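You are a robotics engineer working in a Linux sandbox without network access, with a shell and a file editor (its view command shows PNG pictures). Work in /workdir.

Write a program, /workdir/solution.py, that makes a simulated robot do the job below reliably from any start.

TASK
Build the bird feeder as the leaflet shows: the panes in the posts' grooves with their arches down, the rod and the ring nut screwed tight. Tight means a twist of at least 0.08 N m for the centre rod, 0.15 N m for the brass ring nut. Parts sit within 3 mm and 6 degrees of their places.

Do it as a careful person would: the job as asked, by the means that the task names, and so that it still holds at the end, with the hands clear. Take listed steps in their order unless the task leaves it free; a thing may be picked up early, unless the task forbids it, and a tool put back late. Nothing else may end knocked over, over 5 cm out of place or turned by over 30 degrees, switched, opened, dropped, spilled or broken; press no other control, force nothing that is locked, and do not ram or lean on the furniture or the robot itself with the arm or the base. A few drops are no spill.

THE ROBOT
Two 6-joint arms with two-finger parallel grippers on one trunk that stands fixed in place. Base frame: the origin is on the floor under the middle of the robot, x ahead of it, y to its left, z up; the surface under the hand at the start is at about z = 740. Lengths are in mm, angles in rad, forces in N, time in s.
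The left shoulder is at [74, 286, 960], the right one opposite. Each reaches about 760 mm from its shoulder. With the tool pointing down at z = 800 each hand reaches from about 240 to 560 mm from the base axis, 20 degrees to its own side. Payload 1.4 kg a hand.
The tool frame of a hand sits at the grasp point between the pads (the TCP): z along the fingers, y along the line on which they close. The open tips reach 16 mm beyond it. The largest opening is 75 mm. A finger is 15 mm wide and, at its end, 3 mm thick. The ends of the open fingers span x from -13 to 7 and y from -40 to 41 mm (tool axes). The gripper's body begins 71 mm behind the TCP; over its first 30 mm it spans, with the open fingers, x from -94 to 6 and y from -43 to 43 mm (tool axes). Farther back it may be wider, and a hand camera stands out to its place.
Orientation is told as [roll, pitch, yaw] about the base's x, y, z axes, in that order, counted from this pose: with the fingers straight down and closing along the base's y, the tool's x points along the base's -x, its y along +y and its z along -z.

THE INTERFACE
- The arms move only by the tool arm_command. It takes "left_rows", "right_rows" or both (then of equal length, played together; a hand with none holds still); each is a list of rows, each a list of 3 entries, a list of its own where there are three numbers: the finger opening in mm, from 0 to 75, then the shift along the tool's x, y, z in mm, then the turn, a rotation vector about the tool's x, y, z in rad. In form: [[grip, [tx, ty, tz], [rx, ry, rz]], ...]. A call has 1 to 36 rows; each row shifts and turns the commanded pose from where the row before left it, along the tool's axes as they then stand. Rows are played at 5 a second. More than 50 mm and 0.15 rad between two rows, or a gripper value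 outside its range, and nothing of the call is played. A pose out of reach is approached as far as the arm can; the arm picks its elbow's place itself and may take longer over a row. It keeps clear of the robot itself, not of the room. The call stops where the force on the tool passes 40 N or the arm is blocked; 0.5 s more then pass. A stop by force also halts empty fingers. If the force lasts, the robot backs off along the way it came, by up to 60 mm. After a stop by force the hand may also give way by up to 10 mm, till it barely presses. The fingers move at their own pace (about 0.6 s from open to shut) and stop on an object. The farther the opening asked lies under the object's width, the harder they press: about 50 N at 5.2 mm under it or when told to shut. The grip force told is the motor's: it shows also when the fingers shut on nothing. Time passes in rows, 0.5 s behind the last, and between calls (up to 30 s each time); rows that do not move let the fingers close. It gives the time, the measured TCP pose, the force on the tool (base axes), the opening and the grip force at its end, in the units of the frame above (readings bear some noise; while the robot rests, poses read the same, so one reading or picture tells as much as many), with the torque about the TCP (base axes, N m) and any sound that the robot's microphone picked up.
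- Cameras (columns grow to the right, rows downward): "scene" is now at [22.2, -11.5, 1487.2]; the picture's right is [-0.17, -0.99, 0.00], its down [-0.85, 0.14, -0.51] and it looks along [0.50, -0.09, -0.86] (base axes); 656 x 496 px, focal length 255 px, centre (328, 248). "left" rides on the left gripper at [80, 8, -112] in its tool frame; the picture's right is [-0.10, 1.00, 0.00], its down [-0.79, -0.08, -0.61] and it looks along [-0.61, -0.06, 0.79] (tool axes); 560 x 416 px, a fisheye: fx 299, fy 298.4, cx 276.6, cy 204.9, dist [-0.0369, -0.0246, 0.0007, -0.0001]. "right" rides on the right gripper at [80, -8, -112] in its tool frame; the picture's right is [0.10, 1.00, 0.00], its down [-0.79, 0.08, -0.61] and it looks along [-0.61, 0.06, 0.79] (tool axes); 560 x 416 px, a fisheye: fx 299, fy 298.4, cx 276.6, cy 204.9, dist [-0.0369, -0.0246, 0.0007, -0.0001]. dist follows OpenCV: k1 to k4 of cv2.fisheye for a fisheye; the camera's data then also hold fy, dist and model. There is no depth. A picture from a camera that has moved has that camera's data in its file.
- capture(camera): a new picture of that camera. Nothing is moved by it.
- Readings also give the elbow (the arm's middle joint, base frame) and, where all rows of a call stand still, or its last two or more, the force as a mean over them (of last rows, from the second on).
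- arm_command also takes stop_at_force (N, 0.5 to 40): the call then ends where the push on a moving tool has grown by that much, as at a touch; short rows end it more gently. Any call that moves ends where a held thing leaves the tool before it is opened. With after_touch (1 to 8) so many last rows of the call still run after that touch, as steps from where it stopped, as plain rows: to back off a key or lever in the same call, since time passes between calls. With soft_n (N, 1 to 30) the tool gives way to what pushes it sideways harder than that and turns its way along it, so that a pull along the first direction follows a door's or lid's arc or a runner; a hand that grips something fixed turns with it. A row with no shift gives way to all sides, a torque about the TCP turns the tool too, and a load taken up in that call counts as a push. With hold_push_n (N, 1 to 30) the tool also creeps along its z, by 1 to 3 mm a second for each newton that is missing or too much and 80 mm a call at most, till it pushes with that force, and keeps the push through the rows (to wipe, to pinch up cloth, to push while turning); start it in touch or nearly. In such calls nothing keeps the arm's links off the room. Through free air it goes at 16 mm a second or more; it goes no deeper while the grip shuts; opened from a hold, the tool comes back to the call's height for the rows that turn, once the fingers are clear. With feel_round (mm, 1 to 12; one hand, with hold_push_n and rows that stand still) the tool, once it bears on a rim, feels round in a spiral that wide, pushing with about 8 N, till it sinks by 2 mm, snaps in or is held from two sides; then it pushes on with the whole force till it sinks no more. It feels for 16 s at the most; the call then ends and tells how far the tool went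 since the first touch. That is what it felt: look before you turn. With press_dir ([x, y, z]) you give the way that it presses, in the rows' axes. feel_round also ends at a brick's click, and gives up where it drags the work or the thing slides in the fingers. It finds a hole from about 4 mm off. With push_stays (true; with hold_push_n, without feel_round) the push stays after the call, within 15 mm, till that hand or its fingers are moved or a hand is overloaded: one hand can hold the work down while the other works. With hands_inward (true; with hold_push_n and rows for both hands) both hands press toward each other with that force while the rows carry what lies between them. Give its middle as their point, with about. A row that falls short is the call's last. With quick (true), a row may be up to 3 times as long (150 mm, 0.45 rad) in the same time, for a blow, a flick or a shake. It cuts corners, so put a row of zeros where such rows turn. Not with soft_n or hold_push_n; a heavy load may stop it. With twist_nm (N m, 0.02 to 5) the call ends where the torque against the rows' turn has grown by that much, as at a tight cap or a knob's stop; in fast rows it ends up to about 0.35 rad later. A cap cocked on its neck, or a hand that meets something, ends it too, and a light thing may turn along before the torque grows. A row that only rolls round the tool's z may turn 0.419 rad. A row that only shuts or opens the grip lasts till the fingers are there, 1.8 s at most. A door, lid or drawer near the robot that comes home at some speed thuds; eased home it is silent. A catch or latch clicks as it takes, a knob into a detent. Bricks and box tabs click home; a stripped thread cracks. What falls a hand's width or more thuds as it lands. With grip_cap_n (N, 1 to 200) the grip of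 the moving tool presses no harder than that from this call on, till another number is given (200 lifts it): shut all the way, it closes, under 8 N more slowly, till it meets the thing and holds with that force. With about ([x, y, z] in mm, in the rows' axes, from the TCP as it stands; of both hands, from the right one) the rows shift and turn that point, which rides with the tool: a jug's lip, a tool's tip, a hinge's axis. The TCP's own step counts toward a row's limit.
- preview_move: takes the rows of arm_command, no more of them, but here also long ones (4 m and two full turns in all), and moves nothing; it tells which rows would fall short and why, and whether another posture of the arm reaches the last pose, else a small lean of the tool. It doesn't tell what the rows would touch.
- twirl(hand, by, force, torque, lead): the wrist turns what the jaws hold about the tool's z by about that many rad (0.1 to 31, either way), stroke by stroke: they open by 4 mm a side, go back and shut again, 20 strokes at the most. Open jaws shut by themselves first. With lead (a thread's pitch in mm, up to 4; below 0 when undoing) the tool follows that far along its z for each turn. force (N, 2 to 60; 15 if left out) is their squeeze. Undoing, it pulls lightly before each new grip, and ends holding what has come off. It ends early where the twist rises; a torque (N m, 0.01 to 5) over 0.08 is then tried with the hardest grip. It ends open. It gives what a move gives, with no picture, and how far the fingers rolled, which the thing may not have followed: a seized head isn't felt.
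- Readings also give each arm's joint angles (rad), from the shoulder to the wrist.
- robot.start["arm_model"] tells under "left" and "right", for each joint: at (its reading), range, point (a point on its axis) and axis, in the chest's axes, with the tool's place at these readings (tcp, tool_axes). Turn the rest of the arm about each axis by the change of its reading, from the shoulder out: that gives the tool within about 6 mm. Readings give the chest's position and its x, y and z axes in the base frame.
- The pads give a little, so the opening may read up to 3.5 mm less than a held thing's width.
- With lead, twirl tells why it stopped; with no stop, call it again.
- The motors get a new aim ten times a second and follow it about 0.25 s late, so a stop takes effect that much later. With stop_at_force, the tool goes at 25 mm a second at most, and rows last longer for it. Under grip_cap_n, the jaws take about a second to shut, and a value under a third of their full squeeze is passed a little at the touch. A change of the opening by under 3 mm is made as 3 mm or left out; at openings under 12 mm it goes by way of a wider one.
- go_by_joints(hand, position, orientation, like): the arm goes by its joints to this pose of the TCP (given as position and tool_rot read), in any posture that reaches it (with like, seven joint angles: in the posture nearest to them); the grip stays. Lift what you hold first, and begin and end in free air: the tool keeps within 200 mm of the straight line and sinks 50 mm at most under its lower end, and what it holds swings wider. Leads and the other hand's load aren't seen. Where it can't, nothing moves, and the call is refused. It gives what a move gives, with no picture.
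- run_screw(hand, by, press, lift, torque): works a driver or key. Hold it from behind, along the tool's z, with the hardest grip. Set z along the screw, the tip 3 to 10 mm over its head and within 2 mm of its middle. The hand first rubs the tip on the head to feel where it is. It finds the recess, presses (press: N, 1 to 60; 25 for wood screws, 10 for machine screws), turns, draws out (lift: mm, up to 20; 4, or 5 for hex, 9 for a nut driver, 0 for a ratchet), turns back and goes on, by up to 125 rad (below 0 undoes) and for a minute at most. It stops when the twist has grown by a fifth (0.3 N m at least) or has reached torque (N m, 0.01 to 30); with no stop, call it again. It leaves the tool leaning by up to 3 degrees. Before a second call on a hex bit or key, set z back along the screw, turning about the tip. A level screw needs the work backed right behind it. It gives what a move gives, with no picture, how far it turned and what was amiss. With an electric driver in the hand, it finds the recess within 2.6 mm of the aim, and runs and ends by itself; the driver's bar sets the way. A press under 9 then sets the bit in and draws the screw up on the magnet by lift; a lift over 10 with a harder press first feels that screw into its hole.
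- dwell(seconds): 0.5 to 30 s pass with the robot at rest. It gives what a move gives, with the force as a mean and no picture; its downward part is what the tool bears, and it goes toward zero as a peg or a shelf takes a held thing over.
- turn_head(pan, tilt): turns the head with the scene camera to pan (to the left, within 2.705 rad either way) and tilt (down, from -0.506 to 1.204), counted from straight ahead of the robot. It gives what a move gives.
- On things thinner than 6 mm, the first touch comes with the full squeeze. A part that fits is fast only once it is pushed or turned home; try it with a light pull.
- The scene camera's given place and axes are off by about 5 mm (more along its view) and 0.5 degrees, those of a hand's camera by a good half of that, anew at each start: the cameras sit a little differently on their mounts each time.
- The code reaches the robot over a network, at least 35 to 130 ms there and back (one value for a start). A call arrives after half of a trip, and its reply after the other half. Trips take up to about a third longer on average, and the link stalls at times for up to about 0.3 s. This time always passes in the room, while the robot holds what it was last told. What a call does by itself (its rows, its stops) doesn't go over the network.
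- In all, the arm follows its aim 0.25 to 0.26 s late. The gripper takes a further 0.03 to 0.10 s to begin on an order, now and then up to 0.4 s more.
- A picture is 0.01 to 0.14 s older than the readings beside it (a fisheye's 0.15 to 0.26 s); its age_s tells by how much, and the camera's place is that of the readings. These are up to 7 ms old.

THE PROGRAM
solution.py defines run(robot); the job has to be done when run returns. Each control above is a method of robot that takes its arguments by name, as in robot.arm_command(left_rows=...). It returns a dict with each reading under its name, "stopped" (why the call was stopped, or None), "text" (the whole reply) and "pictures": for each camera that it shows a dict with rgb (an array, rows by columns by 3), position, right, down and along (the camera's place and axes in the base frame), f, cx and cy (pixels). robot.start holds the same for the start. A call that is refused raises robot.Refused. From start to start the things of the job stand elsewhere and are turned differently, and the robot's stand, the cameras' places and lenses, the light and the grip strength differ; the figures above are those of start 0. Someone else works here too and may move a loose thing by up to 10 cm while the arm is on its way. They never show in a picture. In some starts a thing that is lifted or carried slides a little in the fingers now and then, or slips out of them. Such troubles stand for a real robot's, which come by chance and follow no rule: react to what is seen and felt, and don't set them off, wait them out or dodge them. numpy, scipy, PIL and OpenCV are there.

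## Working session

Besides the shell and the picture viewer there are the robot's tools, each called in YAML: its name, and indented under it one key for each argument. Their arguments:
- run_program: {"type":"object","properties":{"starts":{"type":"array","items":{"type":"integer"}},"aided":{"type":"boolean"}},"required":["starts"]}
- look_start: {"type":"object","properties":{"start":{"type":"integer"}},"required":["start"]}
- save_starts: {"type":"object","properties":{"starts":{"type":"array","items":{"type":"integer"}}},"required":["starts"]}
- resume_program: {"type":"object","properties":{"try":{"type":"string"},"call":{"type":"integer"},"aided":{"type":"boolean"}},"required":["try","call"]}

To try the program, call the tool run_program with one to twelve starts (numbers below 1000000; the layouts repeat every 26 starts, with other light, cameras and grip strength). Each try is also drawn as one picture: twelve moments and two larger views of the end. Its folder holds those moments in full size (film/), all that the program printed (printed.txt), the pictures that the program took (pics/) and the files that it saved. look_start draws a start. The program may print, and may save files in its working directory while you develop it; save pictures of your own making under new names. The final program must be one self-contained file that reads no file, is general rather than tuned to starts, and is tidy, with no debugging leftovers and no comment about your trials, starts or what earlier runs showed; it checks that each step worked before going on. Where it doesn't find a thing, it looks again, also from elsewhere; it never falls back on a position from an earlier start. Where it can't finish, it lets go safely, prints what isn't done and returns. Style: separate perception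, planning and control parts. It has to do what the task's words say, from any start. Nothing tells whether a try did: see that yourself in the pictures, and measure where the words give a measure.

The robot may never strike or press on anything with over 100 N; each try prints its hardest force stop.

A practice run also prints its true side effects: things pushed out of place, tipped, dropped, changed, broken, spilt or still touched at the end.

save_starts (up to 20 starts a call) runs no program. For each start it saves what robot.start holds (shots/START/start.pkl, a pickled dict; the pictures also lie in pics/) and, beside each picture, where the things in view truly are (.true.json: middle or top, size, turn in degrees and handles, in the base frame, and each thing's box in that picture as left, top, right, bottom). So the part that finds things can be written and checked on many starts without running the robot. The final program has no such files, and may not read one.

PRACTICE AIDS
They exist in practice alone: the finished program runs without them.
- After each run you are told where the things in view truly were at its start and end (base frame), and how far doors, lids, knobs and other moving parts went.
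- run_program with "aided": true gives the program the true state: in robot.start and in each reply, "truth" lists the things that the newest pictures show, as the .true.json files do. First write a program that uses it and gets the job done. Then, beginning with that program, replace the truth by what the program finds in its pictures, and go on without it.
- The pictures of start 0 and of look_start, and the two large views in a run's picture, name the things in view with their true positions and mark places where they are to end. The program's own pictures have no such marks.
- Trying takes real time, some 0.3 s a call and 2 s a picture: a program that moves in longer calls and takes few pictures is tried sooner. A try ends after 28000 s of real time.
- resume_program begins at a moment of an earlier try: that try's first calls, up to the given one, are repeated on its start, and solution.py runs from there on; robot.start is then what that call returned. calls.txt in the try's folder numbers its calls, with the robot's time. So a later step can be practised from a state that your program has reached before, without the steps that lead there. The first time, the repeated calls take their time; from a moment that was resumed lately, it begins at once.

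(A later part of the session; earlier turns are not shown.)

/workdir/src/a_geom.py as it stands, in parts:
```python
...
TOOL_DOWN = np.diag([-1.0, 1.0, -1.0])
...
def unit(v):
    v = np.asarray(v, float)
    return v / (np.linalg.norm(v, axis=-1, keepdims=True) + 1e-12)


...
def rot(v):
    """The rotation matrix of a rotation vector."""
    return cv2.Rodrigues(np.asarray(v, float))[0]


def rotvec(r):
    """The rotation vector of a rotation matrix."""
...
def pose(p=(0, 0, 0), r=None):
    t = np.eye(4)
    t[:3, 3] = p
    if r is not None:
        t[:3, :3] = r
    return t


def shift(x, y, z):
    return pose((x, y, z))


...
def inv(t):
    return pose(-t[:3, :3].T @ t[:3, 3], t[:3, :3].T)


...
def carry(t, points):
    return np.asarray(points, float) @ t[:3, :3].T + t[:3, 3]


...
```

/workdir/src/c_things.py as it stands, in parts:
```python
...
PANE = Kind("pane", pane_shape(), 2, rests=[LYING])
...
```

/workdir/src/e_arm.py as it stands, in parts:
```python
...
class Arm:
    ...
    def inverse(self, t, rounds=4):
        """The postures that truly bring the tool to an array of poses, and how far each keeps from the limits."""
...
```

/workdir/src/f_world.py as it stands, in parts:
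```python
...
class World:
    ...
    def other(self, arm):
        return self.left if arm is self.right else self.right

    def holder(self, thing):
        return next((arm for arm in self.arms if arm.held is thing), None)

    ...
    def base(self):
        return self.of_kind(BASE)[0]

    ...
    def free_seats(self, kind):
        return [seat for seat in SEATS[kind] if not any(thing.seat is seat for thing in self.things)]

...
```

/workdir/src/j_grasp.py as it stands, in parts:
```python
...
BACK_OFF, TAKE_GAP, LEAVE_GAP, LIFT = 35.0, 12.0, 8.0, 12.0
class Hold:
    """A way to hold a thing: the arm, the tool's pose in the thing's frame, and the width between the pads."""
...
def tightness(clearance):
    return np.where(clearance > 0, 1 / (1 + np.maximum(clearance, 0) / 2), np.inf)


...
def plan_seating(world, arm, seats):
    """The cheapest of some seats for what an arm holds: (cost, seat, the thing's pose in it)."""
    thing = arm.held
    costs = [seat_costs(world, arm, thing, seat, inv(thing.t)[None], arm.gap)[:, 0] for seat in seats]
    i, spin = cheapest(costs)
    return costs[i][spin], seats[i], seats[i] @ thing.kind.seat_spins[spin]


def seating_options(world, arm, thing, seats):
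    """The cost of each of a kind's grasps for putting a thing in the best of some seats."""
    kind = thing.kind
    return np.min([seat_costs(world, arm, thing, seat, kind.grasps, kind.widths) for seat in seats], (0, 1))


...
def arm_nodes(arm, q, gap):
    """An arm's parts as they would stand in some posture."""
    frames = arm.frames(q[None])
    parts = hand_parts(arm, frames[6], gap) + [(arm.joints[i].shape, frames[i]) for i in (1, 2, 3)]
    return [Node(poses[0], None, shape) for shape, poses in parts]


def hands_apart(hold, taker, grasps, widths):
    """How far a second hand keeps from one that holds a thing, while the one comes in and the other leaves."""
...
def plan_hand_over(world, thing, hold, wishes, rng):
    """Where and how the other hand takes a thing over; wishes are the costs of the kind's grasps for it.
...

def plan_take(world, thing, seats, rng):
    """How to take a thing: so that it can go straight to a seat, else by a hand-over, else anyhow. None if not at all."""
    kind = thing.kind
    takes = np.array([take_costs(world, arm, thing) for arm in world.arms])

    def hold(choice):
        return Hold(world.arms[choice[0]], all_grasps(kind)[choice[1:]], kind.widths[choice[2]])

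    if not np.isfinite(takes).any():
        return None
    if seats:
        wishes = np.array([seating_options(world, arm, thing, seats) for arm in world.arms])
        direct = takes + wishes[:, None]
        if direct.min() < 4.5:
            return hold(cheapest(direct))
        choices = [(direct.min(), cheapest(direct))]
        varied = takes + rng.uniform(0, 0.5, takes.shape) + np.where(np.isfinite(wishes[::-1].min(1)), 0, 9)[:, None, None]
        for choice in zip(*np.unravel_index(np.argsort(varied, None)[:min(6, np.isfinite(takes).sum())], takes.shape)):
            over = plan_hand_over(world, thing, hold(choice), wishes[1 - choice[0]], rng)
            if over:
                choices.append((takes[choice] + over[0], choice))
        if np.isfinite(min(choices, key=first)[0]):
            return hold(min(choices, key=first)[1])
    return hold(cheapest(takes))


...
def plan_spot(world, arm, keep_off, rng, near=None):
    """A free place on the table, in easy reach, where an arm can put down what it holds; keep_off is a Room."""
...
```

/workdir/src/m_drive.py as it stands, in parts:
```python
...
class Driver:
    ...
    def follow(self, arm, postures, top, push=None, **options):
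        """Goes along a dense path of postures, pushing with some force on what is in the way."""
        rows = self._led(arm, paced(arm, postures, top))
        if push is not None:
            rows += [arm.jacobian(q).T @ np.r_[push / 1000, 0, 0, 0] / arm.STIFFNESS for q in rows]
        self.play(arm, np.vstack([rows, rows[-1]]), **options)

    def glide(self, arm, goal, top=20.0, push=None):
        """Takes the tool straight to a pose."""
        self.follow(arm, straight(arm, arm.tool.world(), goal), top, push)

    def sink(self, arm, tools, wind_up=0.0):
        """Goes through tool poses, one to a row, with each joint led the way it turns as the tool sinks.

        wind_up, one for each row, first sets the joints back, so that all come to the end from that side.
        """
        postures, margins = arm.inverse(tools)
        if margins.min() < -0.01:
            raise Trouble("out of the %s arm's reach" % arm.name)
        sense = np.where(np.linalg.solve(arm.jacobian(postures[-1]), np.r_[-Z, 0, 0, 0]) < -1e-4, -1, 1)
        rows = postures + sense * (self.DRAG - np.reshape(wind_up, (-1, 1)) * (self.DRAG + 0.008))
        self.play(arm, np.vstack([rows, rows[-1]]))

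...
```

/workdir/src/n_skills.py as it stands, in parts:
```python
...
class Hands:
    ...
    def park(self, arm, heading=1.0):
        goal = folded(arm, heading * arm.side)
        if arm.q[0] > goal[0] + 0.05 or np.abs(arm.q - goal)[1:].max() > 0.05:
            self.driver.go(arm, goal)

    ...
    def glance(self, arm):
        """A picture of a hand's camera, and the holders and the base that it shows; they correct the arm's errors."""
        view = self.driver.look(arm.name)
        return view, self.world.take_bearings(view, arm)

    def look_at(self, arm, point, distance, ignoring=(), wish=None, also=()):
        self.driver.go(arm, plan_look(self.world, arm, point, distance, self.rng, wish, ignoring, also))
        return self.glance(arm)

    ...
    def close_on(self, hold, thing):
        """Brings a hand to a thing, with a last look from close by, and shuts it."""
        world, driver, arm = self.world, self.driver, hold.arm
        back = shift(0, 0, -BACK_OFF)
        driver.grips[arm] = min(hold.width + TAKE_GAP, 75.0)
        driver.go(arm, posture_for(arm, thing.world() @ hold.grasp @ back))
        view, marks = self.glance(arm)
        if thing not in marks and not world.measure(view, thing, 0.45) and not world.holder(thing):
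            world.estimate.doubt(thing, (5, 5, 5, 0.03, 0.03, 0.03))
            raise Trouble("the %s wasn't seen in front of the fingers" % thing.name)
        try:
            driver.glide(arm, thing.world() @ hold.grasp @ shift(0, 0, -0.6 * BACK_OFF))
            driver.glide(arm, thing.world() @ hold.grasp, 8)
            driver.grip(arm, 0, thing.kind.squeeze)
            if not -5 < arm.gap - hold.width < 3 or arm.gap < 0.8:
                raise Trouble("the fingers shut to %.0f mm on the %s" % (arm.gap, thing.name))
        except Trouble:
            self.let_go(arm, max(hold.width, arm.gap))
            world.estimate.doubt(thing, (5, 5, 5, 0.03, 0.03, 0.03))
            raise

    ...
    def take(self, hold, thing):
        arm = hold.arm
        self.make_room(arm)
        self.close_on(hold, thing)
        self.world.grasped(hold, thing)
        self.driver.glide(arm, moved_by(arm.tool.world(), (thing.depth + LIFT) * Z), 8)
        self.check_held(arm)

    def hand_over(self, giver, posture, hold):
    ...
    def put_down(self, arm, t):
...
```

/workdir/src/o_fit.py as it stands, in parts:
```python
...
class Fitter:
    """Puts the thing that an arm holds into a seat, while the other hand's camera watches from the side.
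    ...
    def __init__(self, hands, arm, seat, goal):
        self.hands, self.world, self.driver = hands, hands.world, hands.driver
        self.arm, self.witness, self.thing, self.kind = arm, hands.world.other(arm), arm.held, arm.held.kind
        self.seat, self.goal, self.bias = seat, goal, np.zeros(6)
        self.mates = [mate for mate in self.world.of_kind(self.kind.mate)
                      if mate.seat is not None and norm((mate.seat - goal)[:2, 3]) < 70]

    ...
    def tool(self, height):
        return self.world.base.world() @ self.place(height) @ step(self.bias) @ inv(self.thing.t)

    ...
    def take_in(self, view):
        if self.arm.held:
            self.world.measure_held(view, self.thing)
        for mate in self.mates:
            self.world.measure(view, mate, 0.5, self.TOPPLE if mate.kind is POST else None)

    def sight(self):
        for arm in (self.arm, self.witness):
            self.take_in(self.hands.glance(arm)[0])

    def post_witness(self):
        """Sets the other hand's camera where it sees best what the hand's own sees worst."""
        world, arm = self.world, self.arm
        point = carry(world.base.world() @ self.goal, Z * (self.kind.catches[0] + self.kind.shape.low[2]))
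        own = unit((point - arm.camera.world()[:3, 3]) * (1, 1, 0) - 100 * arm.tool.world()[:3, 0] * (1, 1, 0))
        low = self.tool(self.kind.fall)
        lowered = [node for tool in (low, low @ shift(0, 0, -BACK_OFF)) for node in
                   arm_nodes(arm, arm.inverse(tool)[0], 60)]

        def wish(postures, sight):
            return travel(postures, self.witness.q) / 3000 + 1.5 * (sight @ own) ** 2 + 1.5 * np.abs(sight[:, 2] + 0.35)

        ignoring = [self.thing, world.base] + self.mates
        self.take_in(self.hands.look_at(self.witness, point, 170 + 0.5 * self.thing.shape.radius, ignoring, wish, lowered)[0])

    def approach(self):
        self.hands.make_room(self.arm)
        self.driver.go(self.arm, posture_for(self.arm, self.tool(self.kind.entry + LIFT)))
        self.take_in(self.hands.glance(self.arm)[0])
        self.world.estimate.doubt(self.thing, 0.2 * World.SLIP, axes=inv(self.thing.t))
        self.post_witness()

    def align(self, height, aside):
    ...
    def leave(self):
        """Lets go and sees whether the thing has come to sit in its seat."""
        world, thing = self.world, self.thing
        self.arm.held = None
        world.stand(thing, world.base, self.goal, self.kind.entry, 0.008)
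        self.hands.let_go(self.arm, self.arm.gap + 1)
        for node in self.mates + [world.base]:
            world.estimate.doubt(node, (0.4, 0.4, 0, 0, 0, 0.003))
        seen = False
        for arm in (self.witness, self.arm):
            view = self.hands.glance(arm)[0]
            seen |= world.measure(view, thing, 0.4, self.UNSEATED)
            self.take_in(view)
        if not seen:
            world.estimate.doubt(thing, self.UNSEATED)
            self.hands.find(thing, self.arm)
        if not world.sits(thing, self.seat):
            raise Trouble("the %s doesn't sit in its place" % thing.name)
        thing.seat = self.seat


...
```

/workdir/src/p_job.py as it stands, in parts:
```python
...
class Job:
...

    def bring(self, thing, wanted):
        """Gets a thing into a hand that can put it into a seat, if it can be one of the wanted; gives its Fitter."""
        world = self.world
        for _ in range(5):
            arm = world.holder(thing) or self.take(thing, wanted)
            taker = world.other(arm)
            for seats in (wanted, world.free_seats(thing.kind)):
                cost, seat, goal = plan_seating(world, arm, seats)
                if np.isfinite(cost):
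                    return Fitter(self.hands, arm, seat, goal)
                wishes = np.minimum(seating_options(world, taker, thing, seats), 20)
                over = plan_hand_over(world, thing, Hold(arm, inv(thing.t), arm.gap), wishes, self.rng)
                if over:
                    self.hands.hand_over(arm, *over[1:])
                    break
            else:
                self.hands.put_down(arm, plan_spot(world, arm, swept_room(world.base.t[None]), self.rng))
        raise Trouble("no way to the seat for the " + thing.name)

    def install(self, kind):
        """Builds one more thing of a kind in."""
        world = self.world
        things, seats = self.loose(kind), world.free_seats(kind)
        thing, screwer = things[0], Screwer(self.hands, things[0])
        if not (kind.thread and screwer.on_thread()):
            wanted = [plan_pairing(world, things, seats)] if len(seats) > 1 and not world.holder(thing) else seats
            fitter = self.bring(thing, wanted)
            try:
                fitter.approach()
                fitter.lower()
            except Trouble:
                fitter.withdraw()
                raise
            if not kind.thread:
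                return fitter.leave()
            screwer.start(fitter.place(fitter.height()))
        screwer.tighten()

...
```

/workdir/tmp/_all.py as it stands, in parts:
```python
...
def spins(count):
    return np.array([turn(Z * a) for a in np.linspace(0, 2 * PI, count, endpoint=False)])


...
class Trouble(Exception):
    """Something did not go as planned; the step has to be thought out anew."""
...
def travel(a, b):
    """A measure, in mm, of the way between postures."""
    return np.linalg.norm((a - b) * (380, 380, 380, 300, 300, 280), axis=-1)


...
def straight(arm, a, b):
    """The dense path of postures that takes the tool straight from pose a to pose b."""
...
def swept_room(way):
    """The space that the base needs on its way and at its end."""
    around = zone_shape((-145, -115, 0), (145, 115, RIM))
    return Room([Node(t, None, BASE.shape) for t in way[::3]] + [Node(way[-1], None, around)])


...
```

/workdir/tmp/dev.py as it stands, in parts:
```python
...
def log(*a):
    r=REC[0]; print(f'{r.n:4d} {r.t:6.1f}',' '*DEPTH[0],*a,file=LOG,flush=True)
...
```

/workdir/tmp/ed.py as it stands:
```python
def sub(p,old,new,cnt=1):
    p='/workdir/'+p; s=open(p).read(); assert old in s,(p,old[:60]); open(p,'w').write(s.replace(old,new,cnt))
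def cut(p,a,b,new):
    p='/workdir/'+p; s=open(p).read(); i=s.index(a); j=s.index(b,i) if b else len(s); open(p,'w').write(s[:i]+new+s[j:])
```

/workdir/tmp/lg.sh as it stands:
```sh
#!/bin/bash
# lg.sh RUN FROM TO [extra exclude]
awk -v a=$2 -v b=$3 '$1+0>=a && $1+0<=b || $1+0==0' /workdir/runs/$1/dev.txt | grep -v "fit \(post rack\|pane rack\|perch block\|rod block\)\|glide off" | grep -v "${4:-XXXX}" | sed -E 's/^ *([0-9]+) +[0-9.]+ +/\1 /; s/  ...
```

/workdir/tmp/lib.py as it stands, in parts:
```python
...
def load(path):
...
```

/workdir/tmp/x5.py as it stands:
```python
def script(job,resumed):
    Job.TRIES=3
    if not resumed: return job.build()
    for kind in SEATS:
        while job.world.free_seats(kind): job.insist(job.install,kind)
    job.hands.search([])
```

View /workdir/runs/021_start0/film.png

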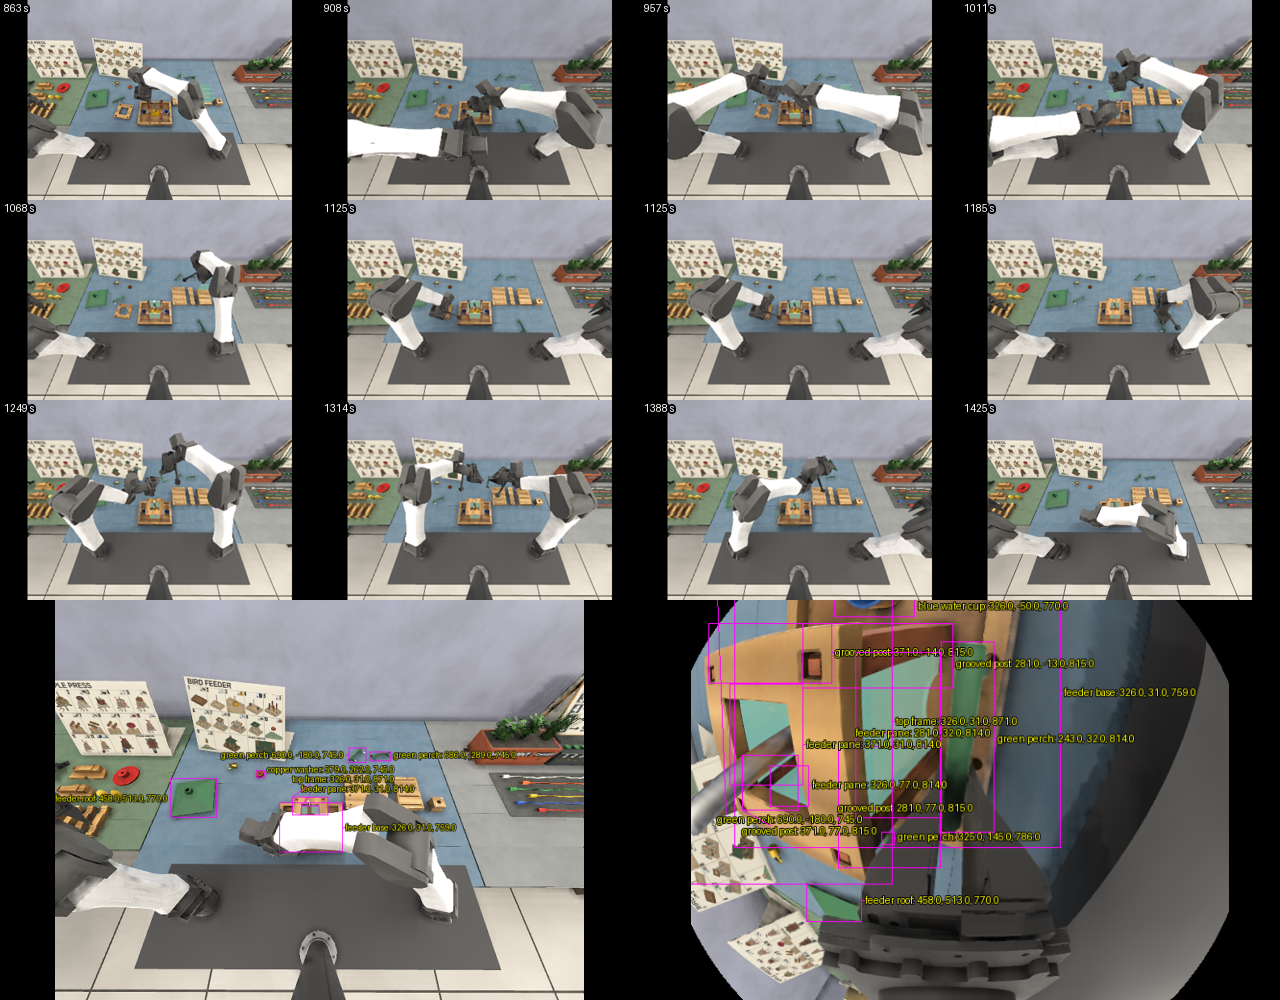

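```bash
cd /workdir; cat tmp/lib.py tmp/cp.py tmp/ed.py tmp/dv.py; python3 - <<'E'
import pickle
f=open('runs/021_start0/log.pkl','rb'); n=600
while True:
    try: x=pickle.load(f)
    except EOFError: break
    n+=1
    if n in (685,687,688): print(n,x[0],len(x[1].get('left_rows',[])),x[2]['text'][:900],'\n')
E
```

```text
import glob,pickle,sys,time
_src=''.join(open(f).read() for f in sorted(glob.glob('/workdir/src/[a-z]_*.py')))
open('/workdir/tmp/_all.py','w').write(_src)
from _all import *
np.set_printoptions(precision=3,suppress=True,linewidth=200)
def campose(P): 
    M=np.stack([P['right'],P['down'],P['along']],1); u,_,vt=np.linalg.svd(M); return pose(P['position'],u@vt)
def draw(view,traces,scale=2,crop=None,flip=True):
    im=cv2.resize(view.rgb.astype(np.uint8)[:,:,::-1],None,fx=scale,fy=scale,interpolation=cv2.INTER_CUBIC)
    for tr in traces:
        if not len(tr.points): continue
        now=view.project(carry(tr.thing.world(),tr.points)); ok=(np.abs(tr.misfit())<1)&(tr.strength>0)
        for u,o in zip(now,ok): cv2.circle(im,tuple(np.rint(((u+.5)*scale-.5)*16).astype(int)),14,(0,255,0) if o else (0,0,255),-1,cv2.LINE_AA,4)
    if flip: im=im[::-1,::-1]
    if crop: im=im[int(crop[1]*scale):int(crop[3]*scale),int(crop[0]*scale):int(crop[2]*scale)]
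    return np.ascontiguousarray(im)
def grid(ims,cols,out):
    ims=list(ims)
    while len(ims)%cols: ims.append(np.zeros_like(ims[0]))
    cv2.imwrite(out,np.vstack([np.hstack(ims[i:i+cols]) for i in range(0,len(ims),cols)]))
def load(path):
    out=[]
    with open(path if path.endswith('pkl') else f'/workdir/runs/{path}/log.pkl','rb') as f:
        while True:
            try: x=pickle.load(f)
            except EOFError: break
            for p in x[2].get('pictures',{}).values(): p['rgb']=cv2.imdecode(p['rgb'],1)
            out.append(x)
    return out
from lib import *
import lib,_all
def restore(path):
    class U(pickle.Unpickler):
        def persistent_load(s,k):
            if k[0]=='robot': return None
            if k[0]=='cls': return getattr(_all,k[1])
            o=getattr(_all,k[0])
            return o if len(k)==1 else o.shape if k[1]=='shape' else SEATS[o][k[1]]
    return U(open('/workdir/runs/'+path,'rb')).load()
def views(run,cp,first,pick):
    """yield (call, world, view) for chosen calls with the checkpoint's estimate; first = call number of log entry 0"""
    W=restore(f'{run}/cp{cp:04d}.pkl').world
    for i,(n,kw,r,tag) in enumerate(load(run)):
        if 'left_position' in r: W.read(r)
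        if n=='capture' and i+first in pick: yield i+first,W,W.view(kw['camera'],r['pictures'][kw['camera']])
def zoom(view,things,W,point,half=60,scale=5,marks=True):
    c=view.project(point); x0,y0=np.clip(np.rint(c-half).astype(int),0,view.size-2*half)
    im=cv2.resize(view.rgb[y0:y0+2*half,x0:x0+2*half,::-1].astype(np.uint8),None,fx=scale,fy=scale,interpolation=cv2.INTER_CUBIC)
    for t in things:
        for u in Trace(view,t,W.blinds()).pixels: cv2.circle(im,tuple(np.rint(((u-(x0,y0)+.5)*scale-.5)*16).astype(int)),16,(0,255,0),-1,cv2.LINE_AA,4)
    return np.ascontiguousarray(im[::-1,::-1])
def sub(p,old,new,cnt=1):
    p='/workdir/'+p; s=open(p).read(); assert old in s,(p,old[:60]); open(p,'w').write(s.replace(old,new,cnt))
def cut(p,a,b,new):
    p='/workdir/'+p; s=open(p).read(); i=s.index(a); j=s.index(b,i) if b else len(s); open(p,'w').write(s[:i]+new+s[j:])
import sys,cv2,numpy as np,glob
run=sys.argv[1]; ims=[]
for n in sys.argv[2:]:
    im=cv2.imread(f'/workdir/runs/{run}/dv/{int(n):04d}.jpg')
    im=np.ascontiguousarray(im[::-1,::-1]) if im.shape[1]==840 else cv2.resize(im,(840,624))
    cv2.putText(im,n,(5,20),0,.7,(255,255,255),2); ims.append(im)
while len(ims)%2 and len(ims)>1: ims.append(ims[0]*0)
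cv2.imwrite('/workdir/tmp/o.png',np.vstack([np.hstack(ims[i:i+2]) for i in range(0,len(ims),2)]))
685 arm_command 31 time: 1292.0
left_position: [406.6, -140.5, 960.6]
left_tool_rot: [1.15, 0.089, -2.779]
left_force: [0.0, 0.4, 0.9]
left_mean force: [-0.04, -0.01, 1.29]
left_moment: [0.04, 0.04, 0.0]
left_finger_gap: 23.5
left_grip_force: 0.2
left_joint angles: [0.909, 0.421, 0.0, 2.007, -0.426, 1.337, -1.775]
left_elbow: [137.9, 198.9, 1201.0]
right_position: [443.6, -179.7, 962.6]
right_tool_rot: [0.843, -0.459, 0.007]
right_force: [-0.2, -0.4, 0.0]
right_mean force: [0.45, 0.43, -0.33]
right_moment: [-0.02, -0.03, -0.01]
right_finger_gap: 10.2
right_grip_force: 50.0
right_joint angles: [-0.01, 0.304, 0.0, 1.761, 0.634, 0.721, -0.023]
right_elbow: [159.0, -301.0, 1212.0]
left joints allow a turn about the tool's z of: [0.175, -3.84]
chest position: [0.0, 0.1, 959.9]
chest axes: [[1.0, 0.0, 0.0], [0.0, 1.0, 0.0], [0.0, 0.0, 1.0]]
head pan, tilt: [-0.002, 1.051] 

687 arm_command 3 time: 1293.5
left_position: [406.1, -152.3, 946.7]
left_tool_rot: [1.14, 0.087, -2.789]
left_force: [-0.5, 1.7, -0.1]
left_moment: [0.03, 0.01, 0.0]
left_finger_gap: 23.5
left_grip_force: 0.1
left_joint angles: [0.925, 0.478, 0.0, 1.974, -0.44, 1.34, -1.773]
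left_elbow: [145.2, 187.0, 1193.9]
right_position: [443.6, -179.7, 962.6]
right_tool_rot: [0.843, -0.459, 0.007]
right_force: [0.0, 1.3, 0.1]
right_moment: [0.01, -0.03, 0.02]
right_finger_gap: 10.2
right_grip_force: 50.0
right_joint angles: [-0.01, 0.304, 0.0, 1.761, 0.634, 0.721, -0.023]
right_elbow: [159.0, -301.0, 1212.0]
left joints allow a turn about the tool's z of: [0.175, -3.84]
chest position: [0.0, 0.1, 959.9]
chest axes: [[1.0, 0.0, 0.0], [0.0, 1.0, 0.0], [0.0, 0.0, 1.0]]
head pan, tilt: [-0.002, 1.051] 

688 arm_command 4 time: 1295.0
left_position: [414.3, -167.0, 937.6]
left_tool_rot: [1.131, 0.085, -2.784]
left_force: [-0.6, 2.1, 0.1]
left_moment: [0.02, 0.01, -0.02]
left_finger_gap: 23.5
left_grip_force: 0.1
left_joint angles: [0.932, 0.548, 0.0, 1.895, -0.422, 1.354, -1.77]
left_elbow: [154.0, 174.0, 1184.9]
right_position: [448.4, -185.9, 960.6]
right_tool_rot: [0.818, -0.48, 0.003]
right_force: [1.2, -1.8, -1.1]
right_moment: [0.06, -0.02, 0.09]
right_finger_gap: 10.2
right_grip_force: 50.6
right_joint angles: [-0.021, 0.304, 0.0, 1.761, 0.62, 0.742, -0.031]
right_elbow: [159.1, -301.9, 1212.0]
left joints allow a turn about the tool's z of: [0.175, -3.84]
chest position: [0.0, 0.1, 959.9]
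chest axes: [[1.0, 0.0, 0.0], [0.0, 1.0, 0.0], [0.0, 0.0, 1.0]]
head pan, tilt: [-0.002, 1.051] 
```

```bash
cd /workdir/tmp; cat > an17.py <<'E'
from lib import *
L=load(sys.argv[1]); first=int(sys.argv[2]); a,b=int(sys.argv[3]),int(sys.argv[4])
def rd(r,s): return pose(r[s+'_position'],Rotation.from_euler('xyz',r[s+'_tool_rot']).as_matrix()@TOOL_DOWN)
cmd={}
for i,(n,kw,r,tag) in enumerate(L):
    if 'left_position' not in r: continue
    for s in ('left','right'):
        if s not in cmd: cmd[s]=rd(r,s)
        rows=kw.get(s+'_rows')
        if rows:
            for g,t,w in rows: cmd[s]=cmd[s]@pose(t,rot(w))
            m=rd(r,s)
            if a<=i+first<=b: print(i+first,s,len(rows),r['time'],'meas-cmd',(m[:3,3]-cmd[s][:3,3]).round(1),(rotvec(m[:3,:3]@cmd[s][:3,:3].T)*1000).round(),r['stopped'],r[s+'_force'])
E
python3 an17.py 021_start0 601 660 702
```

```text
660 left 1 1226.7 meas-cmd [2.1 0.7 2.3] [-6.  0. -2.] None [-0.1, -0.2, -0.1]
661 left 4 1228.2 meas-cmd [ 1.7 -0.3  1.6] [-8. -2. -6.] None [1.0, -1.1, -1.7]
663 left 34 1237.4 meas-cmd [ 1.8  1.  -3.6] [-8.  3. -3.] None [-0.3, 0.1, -1.3]
664 right 11 1240.2 meas-cmd [-1.9 -1.5  2.5] [7. 0. 5.] None [-1.9, -0.9, 0.0]
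665 left 31 1247.1 meas-cmd [1.3 1.1 0.3] [-9. -1.  6.] None [-0.5, 0.0, 0.4]
667 left 3 1248.6 meas-cmd [1.  0.7 0.8] [-8. -3. -5.] None [-0.7, 0.1, 0.8]
668 left 4 1250.0 meas-cmd [0.5 1.  2.6] [-12.  -2.  -5.] None [-0.5, 0.4, 0.6]
669 left 1 1251.1 meas-cmd [0.8 0.9 2.2] [-12.  -6.  -4.] None [-1.3, 0.4, 0.2]
670 right 1 1252.1 meas-cmd [-0.9 -1.3  2.7] [ 6. -2.  5.] None [-1.9, -0.4, -1.1]
671 right 4 1253.6 meas-cmd [0.1 0.9 0. ] [3. 4. 4.] None [4.2, 3.1, 2.9]
673 right 19 1259.4 meas-cmd [ 0.3 -1.4 -2.7] [10. -3.  5.] None [1.7, 0.1, 0.4]
674 left 15 1263.1 meas-cmd [1.1 1.  3.9] [-9.  3. -4.] None [0.6, 1.9, 0.2]
675 right 19 1267.5 meas-cmd [-1.2 -0.7  2.1] [ 3. -1. -1.] None [-1.7, 1.3, -0.2]
677 right 3 1269.1 meas-cmd [-0.  -0.2  2.3] [ 2. -2. -2.] None [0.5, -0.9, -0.8]
678 right 4 1270.5 meas-cmd [0.3 0.4 0.6] [ 7.  7. -3.] None [0.8, -0.5, -0.3]
679 right 1 1271.6 meas-cmd [ 0.1 -0.3  0.7] [ 4. -1.  3.] None [-1.3, -0.4, 0.3]
680 left 1 1272.6 meas-cmd [1.6 1.  4.4] [-12.   0.  -5.] None [-0.1, 1.0, 0.7]
681 left 4 1274.1 meas-cmd [ 3.2 -0.5  1.4] [-9.  2. -3.] None [0.3, 0.2, -0.4]
683 left 33 1282.9 meas-cmd [ 2.2  1.2 -4.6] [-9.  5. -8.] None [-0.2, 0.2, 0.6]
684 right 8 1285.2 meas-cmd [ 0.3  0.8 -0.5] [8. 4. 4.] None [0.4, 0.3, 0.2]
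685 left 31 1292.0 meas-cmd [ 2.2 -1.   6.2] [-13.  -2.  -0.] None [0.0, 0.4, 0.9]
687 left 3 1293.5 meas-cmd [1.2 1.5 2. ] [-3. -0. -1.] None [-0.5, 1.7, -0.1]
688 left 4 1295.0 meas-cmd [1.9 3.9 2.4] [-0.  1.  5.] None [-0.6, 2.1, 0.1]
689 left 1 1296.1 meas-cmd [2.  2.7 4.7] [-8. -6.  4.] None [-1.6, 2.2, 0.3]
690 left 1 1297.1 meas-cmd [1.1 3.5 2.2] [-1.  4.  3.] None [-0.7, 1.8, 0.0]
691 left 4 1298.6 meas-cmd [ 1.4  0.3 -0.5] [-8.  1.  2.] None [1.3, -0.7, -0.1]
692 left 31 1306.7 meas-cmd [ 3.2  0.9 -6.1] [-12.   1.  -7.] None [-0.2, -0.9, -2.0]
693 right 10 1309.3 meas-cmd [-0.   0.2  1.7] [8. 1. 2.] None [0.4, -0.2, 0.4]
694 left 21 1314.2 meas-cmd [1.2 1.7 2. ] [-9. -3.  1.] None [-1.4, -0.1, 0.1]
696 left 3 1315.8 meas-cmd [ 1.   0.3 -1.3] [-4.  5.  0.] None [1.3, 0.5, -0.1]
697 left 4 1317.2 meas-cmd [-0.5  1.7  3.2] [-10.   1.  -3.] None [-1.7, -0.2, -0.6]
698 left 1 1318.3 meas-cmd [0.4 1.1 3.4] [-10.   4.  -2.] None [-1.2, 1.1, 0.3]
699 right 1 1319.3 meas-cmd [0.1 0.3 1.5] [ 7.  1. -0.] None [-1.0, -1.0, 0.3]
700 right 4 1320.8 meas-cmd [ 0.3  1.2 -0.1] [ 9. -3.  1.] None [0.0, 0.7, -0.6]
702 right 18 1325.3 meas-cmd [ 1.3  1.1 -3.2] [12. -3.  3.] None [1.5, -0.7, -0.8]
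```

```bash
cd /workdir; tmp/lg.sh 021_start0 682 689; python3 tmp/dv.py 021_start0 686 681
```

```text
682 fit base R n79 sh0.88 su1 d[0 0.3 0.5][-0 -1 1]
682 fit perch R n72 sh0.74 su1 d[0.6 0.6 -0 ][-3 2 -2]
682 hand_over right [-0.01 0.3 1.77 0.64 0.73 -0.02] left[-18 3 30]z[-0 -0.31 -0.95]
684 close_on left[-18 3 30]z[-0 -0.31 -0.95] perch
686 fit base L n88 sh0.84 su5 d[-1.8 -0.5 -1 ][-2 4 -1]
686 fit perch L n89 sh0.86 su2 d[-0.7 -0.3 0.1][1 1 -4]
689 grip (0,200.00) left tcp[409.4 -166.3 940.2] gap0.0 F 38.6 M -0.02 0.04
689 let_go left 12.00
 File "solution.py", line 2805, in run
 try: script(job,resumed)
 ~~~~~~^^^^^^^^^^^^^
 File "solution.py", line 2814, in script
 while job.world.free_seats(kind): job.insist(job.install,kind)
 ~~~~~~~~~~^^^^^^^^^^^^^^^^^^
 File "solution.py", line 2765, in insist
 _insist(self,action,*a); save(self,a[0].name if a else 'step')
 ~~~~~~~^^^^^^^^^^^^^^^^
 File "solution.py", line 2575, in insist
 return action(*arguments)
 File "solution.py", line 2718, in g
 try: r=f(self,*a,**k)
 ~^^^^^^^^^^^^^
 File "solution.py", line 2665, in install
 fitter.approach()
 ~~~~~~~~~~~~~~~^^
 File "solution.py", line 2718, in g
 try: r=f(self,*a,**k)
 ~^^^^^^^^^^^^^
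 File "solution.py", line 2410, in approach
 self.post_witness()
 ~~~~~~~~~~~~~~~~~^^
 File "solution.py", line 2403, in post_witness
 self.take_in(self.hands.look_at(self.witness, point, 170 + 0.5 * self.thing.shape.radius, ignoring, wish, lowered)[0])
 ~~~~~~~~~~~~~~~~~~^^^^^^^^^^^^^^^^^^^^^^^^^^^^^^^^^^^^^^^^^^^^^^^^^^^^^^^^^^^^^^^^^^^^^^^^^^^^^^^^^^^
 File "solution.py", line 2181, in look_at
 self.driver.go(arm, plan_look(self.world, arm, point, distance, self.rng, wish, ignoring, also))
 ~~~~~~~~~^^^^^^^^^^^^^^^^^^^^^^^^^^^^^^^^^^^^^^^^^^^^^^^^^^^^^^^^^^^^^^^^^^
 File "solution.py", line 1721, in plan_look
 raise Trouble("no place to look from for the %s arm" % arm.name)
<run_path>.Trouble: no place to look from for the left arm
[ WARN:0@0.021] global loadsave.cpp:275 findDecoder imread_('/workdir/runs/021_start0/dv/0681.jpg'): can't open/read file: check file path/integrity
Traceback (most recent call last):
  File "/workdir/tmp/dv.py", line 5, in <module>
    im=np.ascontiguousarray(im[::-1,::-1]) if im.shape[1]==840 else cv2.resize(im,(840,624))
                                              ^^^^^^^^
AttributeError: 'NoneType' object has no attribute 'shape'
```

```bash
cd /workdir/tmp; cat > e.py <<'E'
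from ed import *
sub('src/m_drive.py','''    def sink(self''','''    def glide_freely(self, arm, goal):
        """Glides through free air; by as much as the arm then misses the pose, later moves are put right."""
        postures = straight(arm, arm.tool.world(), goal)
        self.follow(arm, postures, 20.0)
        self.aims[arm] = self.aims[arm] + 0.7 * (arm.q - postures[-1])

    def sink(self''')
sub('src/n_skills.py','driver.glide(arm, thing.world() @ hold.grasp @ shift(0, 0, -0.6 * BACK_OFF))','driver.glide_freely(arm, thing.world() @ hold.grasp @ shift(0, 0, -0.6 * BACK_OFF))')
cut('src/o_fit.py','    def sight(self):','    def approach','''    def sight(self):
        for arm in self.onlookers:
            self.take_in(self.hands.glance(arm)[0])

    def post_witness(self):
        """Sets the other hand's camera, if there is room, where it sees best what the hand's own sees worst."""
        world, arm, witness = self.world, self.arm, self.world.other(self.arm)
        entry = carry(world.base.world() @ self.goal, Z * (self.kind.catches[0] + self.kind.shape.low[2]))
        own = unit((entry - arm.camera.world()[:3, 3]) * (1, 1, 0) - 100 * arm.tool.world()[:3, 0] * (1, 1, 0))
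        low = self.tool(self.kind.fall)
        lowered = [node for tool in (low, low @ shift(0, 0, -BACK_OFF)) for node in
                   arm_nodes(arm, arm.inverse(tool)[0], 60)]

        def wish(postures, sight):
            return travel(postures, witness.q) / 3000 + 1.5 * (sight @ own) ** 2 + 1.5 * np.abs(sight[:, 2] + 0.35)

        ignoring = [self.thing, world.base] + self.mates
        for point, more in ((entry, []), (entry + 20 * Z, arm.fingers)):
            with contextlib.suppress(Trouble):
                distance = 170 + 0.5 * self.thing.shape.radius
                self.take_in(self.hands.look_at(witness, point, distance, ignoring + more, wish, lowered)[0])
                self.onlookers.append(witness)
                return
        self.hands.park(witness)

''')
sub('src/o_fit.py','''self.arm, self.witness, self.thing, self.kind = arm, hands.world.other(arm), arm.held, arm.held.kind''','''self.arm, self.onlookers, self.thing, self.kind = arm, [arm], arm.held, arm.held.kind''')
sub('src/o_fit.py','for arm in (self.witness, self.arm):','for arm in self.onlookers[::-1]:')
sub('src/j_grasp.py','''def plan_take(''','''def relay_options(world, arm, thing, wishes):
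    """The cost of each of a kind's grasps for the other hand, if an arm is then to take the thing back as it wishes."""
    kind, costs = thing.kind, [np.full(len(wishes), np.inf)]
    for spin, i in itertools.product(kind.spins[::len(kind.spins) // 4 + 1], np.argsort(wishes + kind.costs)[:18:3]):
        if np.isfinite(wishes[i]):
            hold = Hold(arm, spin @ kind.grasps[i], kind.widths[i])
            apart = hands_apart(hold, world.other(arm), kind.grasps, kind.widths)
            costs.append(wishes[i] + 1 + kind.grasps[:, :3, 2] @ hold.grasp[:3, 2] + tightness(apart - 4))
    return np.min(costs, 0)


def plan_take(''')
cut('src/p_job.py','    def bring(','    def install','''    def bring(self, thing, wanted):
        """Gets a thing into a hand that can put it into a seat, if it can be one of the wanted; gives its Fitter."""
        world = self.world
        for _ in range(6):
            arm = world.holder(thing) or self.take(thing, wanted)
            hold, free, over = Hold(arm, inv(thing.t), arm.gap), world.free_seats(thing.kind), None
            for seats in (wanted, free):
                cost, seat, goal = plan_seating(world, arm, seats)
                if np.isfinite(cost):
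                    return Fitter(self.hands, arm, seat, goal)
                over = plan_hand_over(world, thing, hold, seating_options(world, world.other(arm), thing, seats), self.rng)
                if over:
                    break
            else:
                wishes = relay_options(world, arm, thing, seating_options(world, arm, thing, free))
                over = plan_hand_over(world, thing, hold, wishes, self.rng)
            if over:
                self.hands.hand_over(arm, *over[1:])
            elif thing.kind is not PANE:
                self.hands.put_down(arm, plan_spot(world, arm, swept_room(world.base.t[None]), self.rng))
        raise Trouble("no way to the seat for the " + thing.name)

''')
E
python3 e.py; cd ..; python3 build.py tmp/rec.py tmp/dev.py tmp/x5.py; echo "021_start0 725" > tmp/resume.txt; ls runs/021_start0; tail -3 runs/021_start0/calls.txt; sed -n '724,727p' runs/021_start0/calls.txt | cut -c1-150
```

```text
calls.txt
cp0633.pkl
cp0725.pkl
dev.txt
dv
film
film.png
log.pkl
pics
printed.txt
solution.py
751 1423.0 s arm_command
752 1423.2 s capture
753 1425.0 s arm_command
724 1362.0 s capture
725 1362.3 s capture
726 1370.5 s arm_command
727 1375.2 s arm_command
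```

resume_program:
  try: "021_start0"
  call: 725

```text
start 0: the program ran to its end; ended at 2137 s after 380 calls; force stops 0; side effects: none; picture: runs/022_start0/film.png
truly, at the start (base frame, mm): feeder base middle [517.0, 55.0, 759.0], turned -100.0 degrees; seed cone middle [285.0, -484.0, 759.0], turned 143.0 degrees; grooved post middle [416.0, -266.0, 806.0], turned 90.0 degrees; feeder pane middle [414.0, -364.0, 793.0], turned -90.0 degrees; green perch middle [686.0, -289.0, 745.0], turned 102.0 degrees; grooved post middle [462.0, -266.0, 806.0], turned 90.0 degrees; feeder pane middle [454.0, -364.0, 793.0], turned -90.0 degrees; green perch middle [231.0, -294.0, 745.0], turned 18.0 degrees; grooved post middle [508.0, -266.0, 806.0], turned 90.0 degrees; feeder pane middle [494.0, -364.0, 793.0], turned -90.0 degrees; green perch middle [690.0, -180.0, 745.0], turned 140.0 degrees; grooved post middle [554.0, -266.0, 806.0], turned 90.0 degrees; feeder pane middle [534.0, -364.0, 793.0], turned -90.0 degrees; green perch middle [294.0, -57.0, 745.0], turned -169.0 degrees; top frame middle [324.0, 230.0, 746.0], turned 100.0 degrees; blue water cup middle [692.0, 36.0, 757.0], turned -84.0 degrees
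truly, at the end (base frame, mm): feeder base middle [326.0, 31.0, 759.0], turned -90.0 degrees; feeder pane middle [281.0, 32.0, 814.0], turned 90.0 degrees; green perch middle [326.0, -82.0, 786.0], turned 179.0 degrees; grooved post middle [281.0, -13.0, 815.0], turned 0.0 degrees; green perch middle [325.0, 145.0, 786.0], turned 0.0 degrees; grooved post middle [281.0, 77.0, 815.0], turned -90.0 degrees; green perch middle [243.0, 32.0, 786.0], turned -90.0 degrees; blue water cup middle [326.0, 114.0, 770.0], turned -159.0 degrees; blue water cup middle [326.0, -50.0, 770.0], turned -168.0 degrees; feeder roof middle [326.0, 31.0, 901.0], turned 0.0 degrees; copper washer middle [326.0, 31.0, 936.0], turned 22.0 degrees; centre rod middle [326.0, 31.0, 858.0], turned 0.0 degrees; brass ring nut middle [326.0, 31.0, 969.0], turned -32.0 degrees; press block middle [345.0, 838.0, 752.0], turned 0.0 degrees
Trying again: the roof doesn't go in
Trying again: the nut wasn't seen in front of the fingers
Trying again: out of the right arm's reach
<run_path>.Trouble: out of the right arm's reach
calls 1105 sim 2137 wait 1770 cpu 33
```

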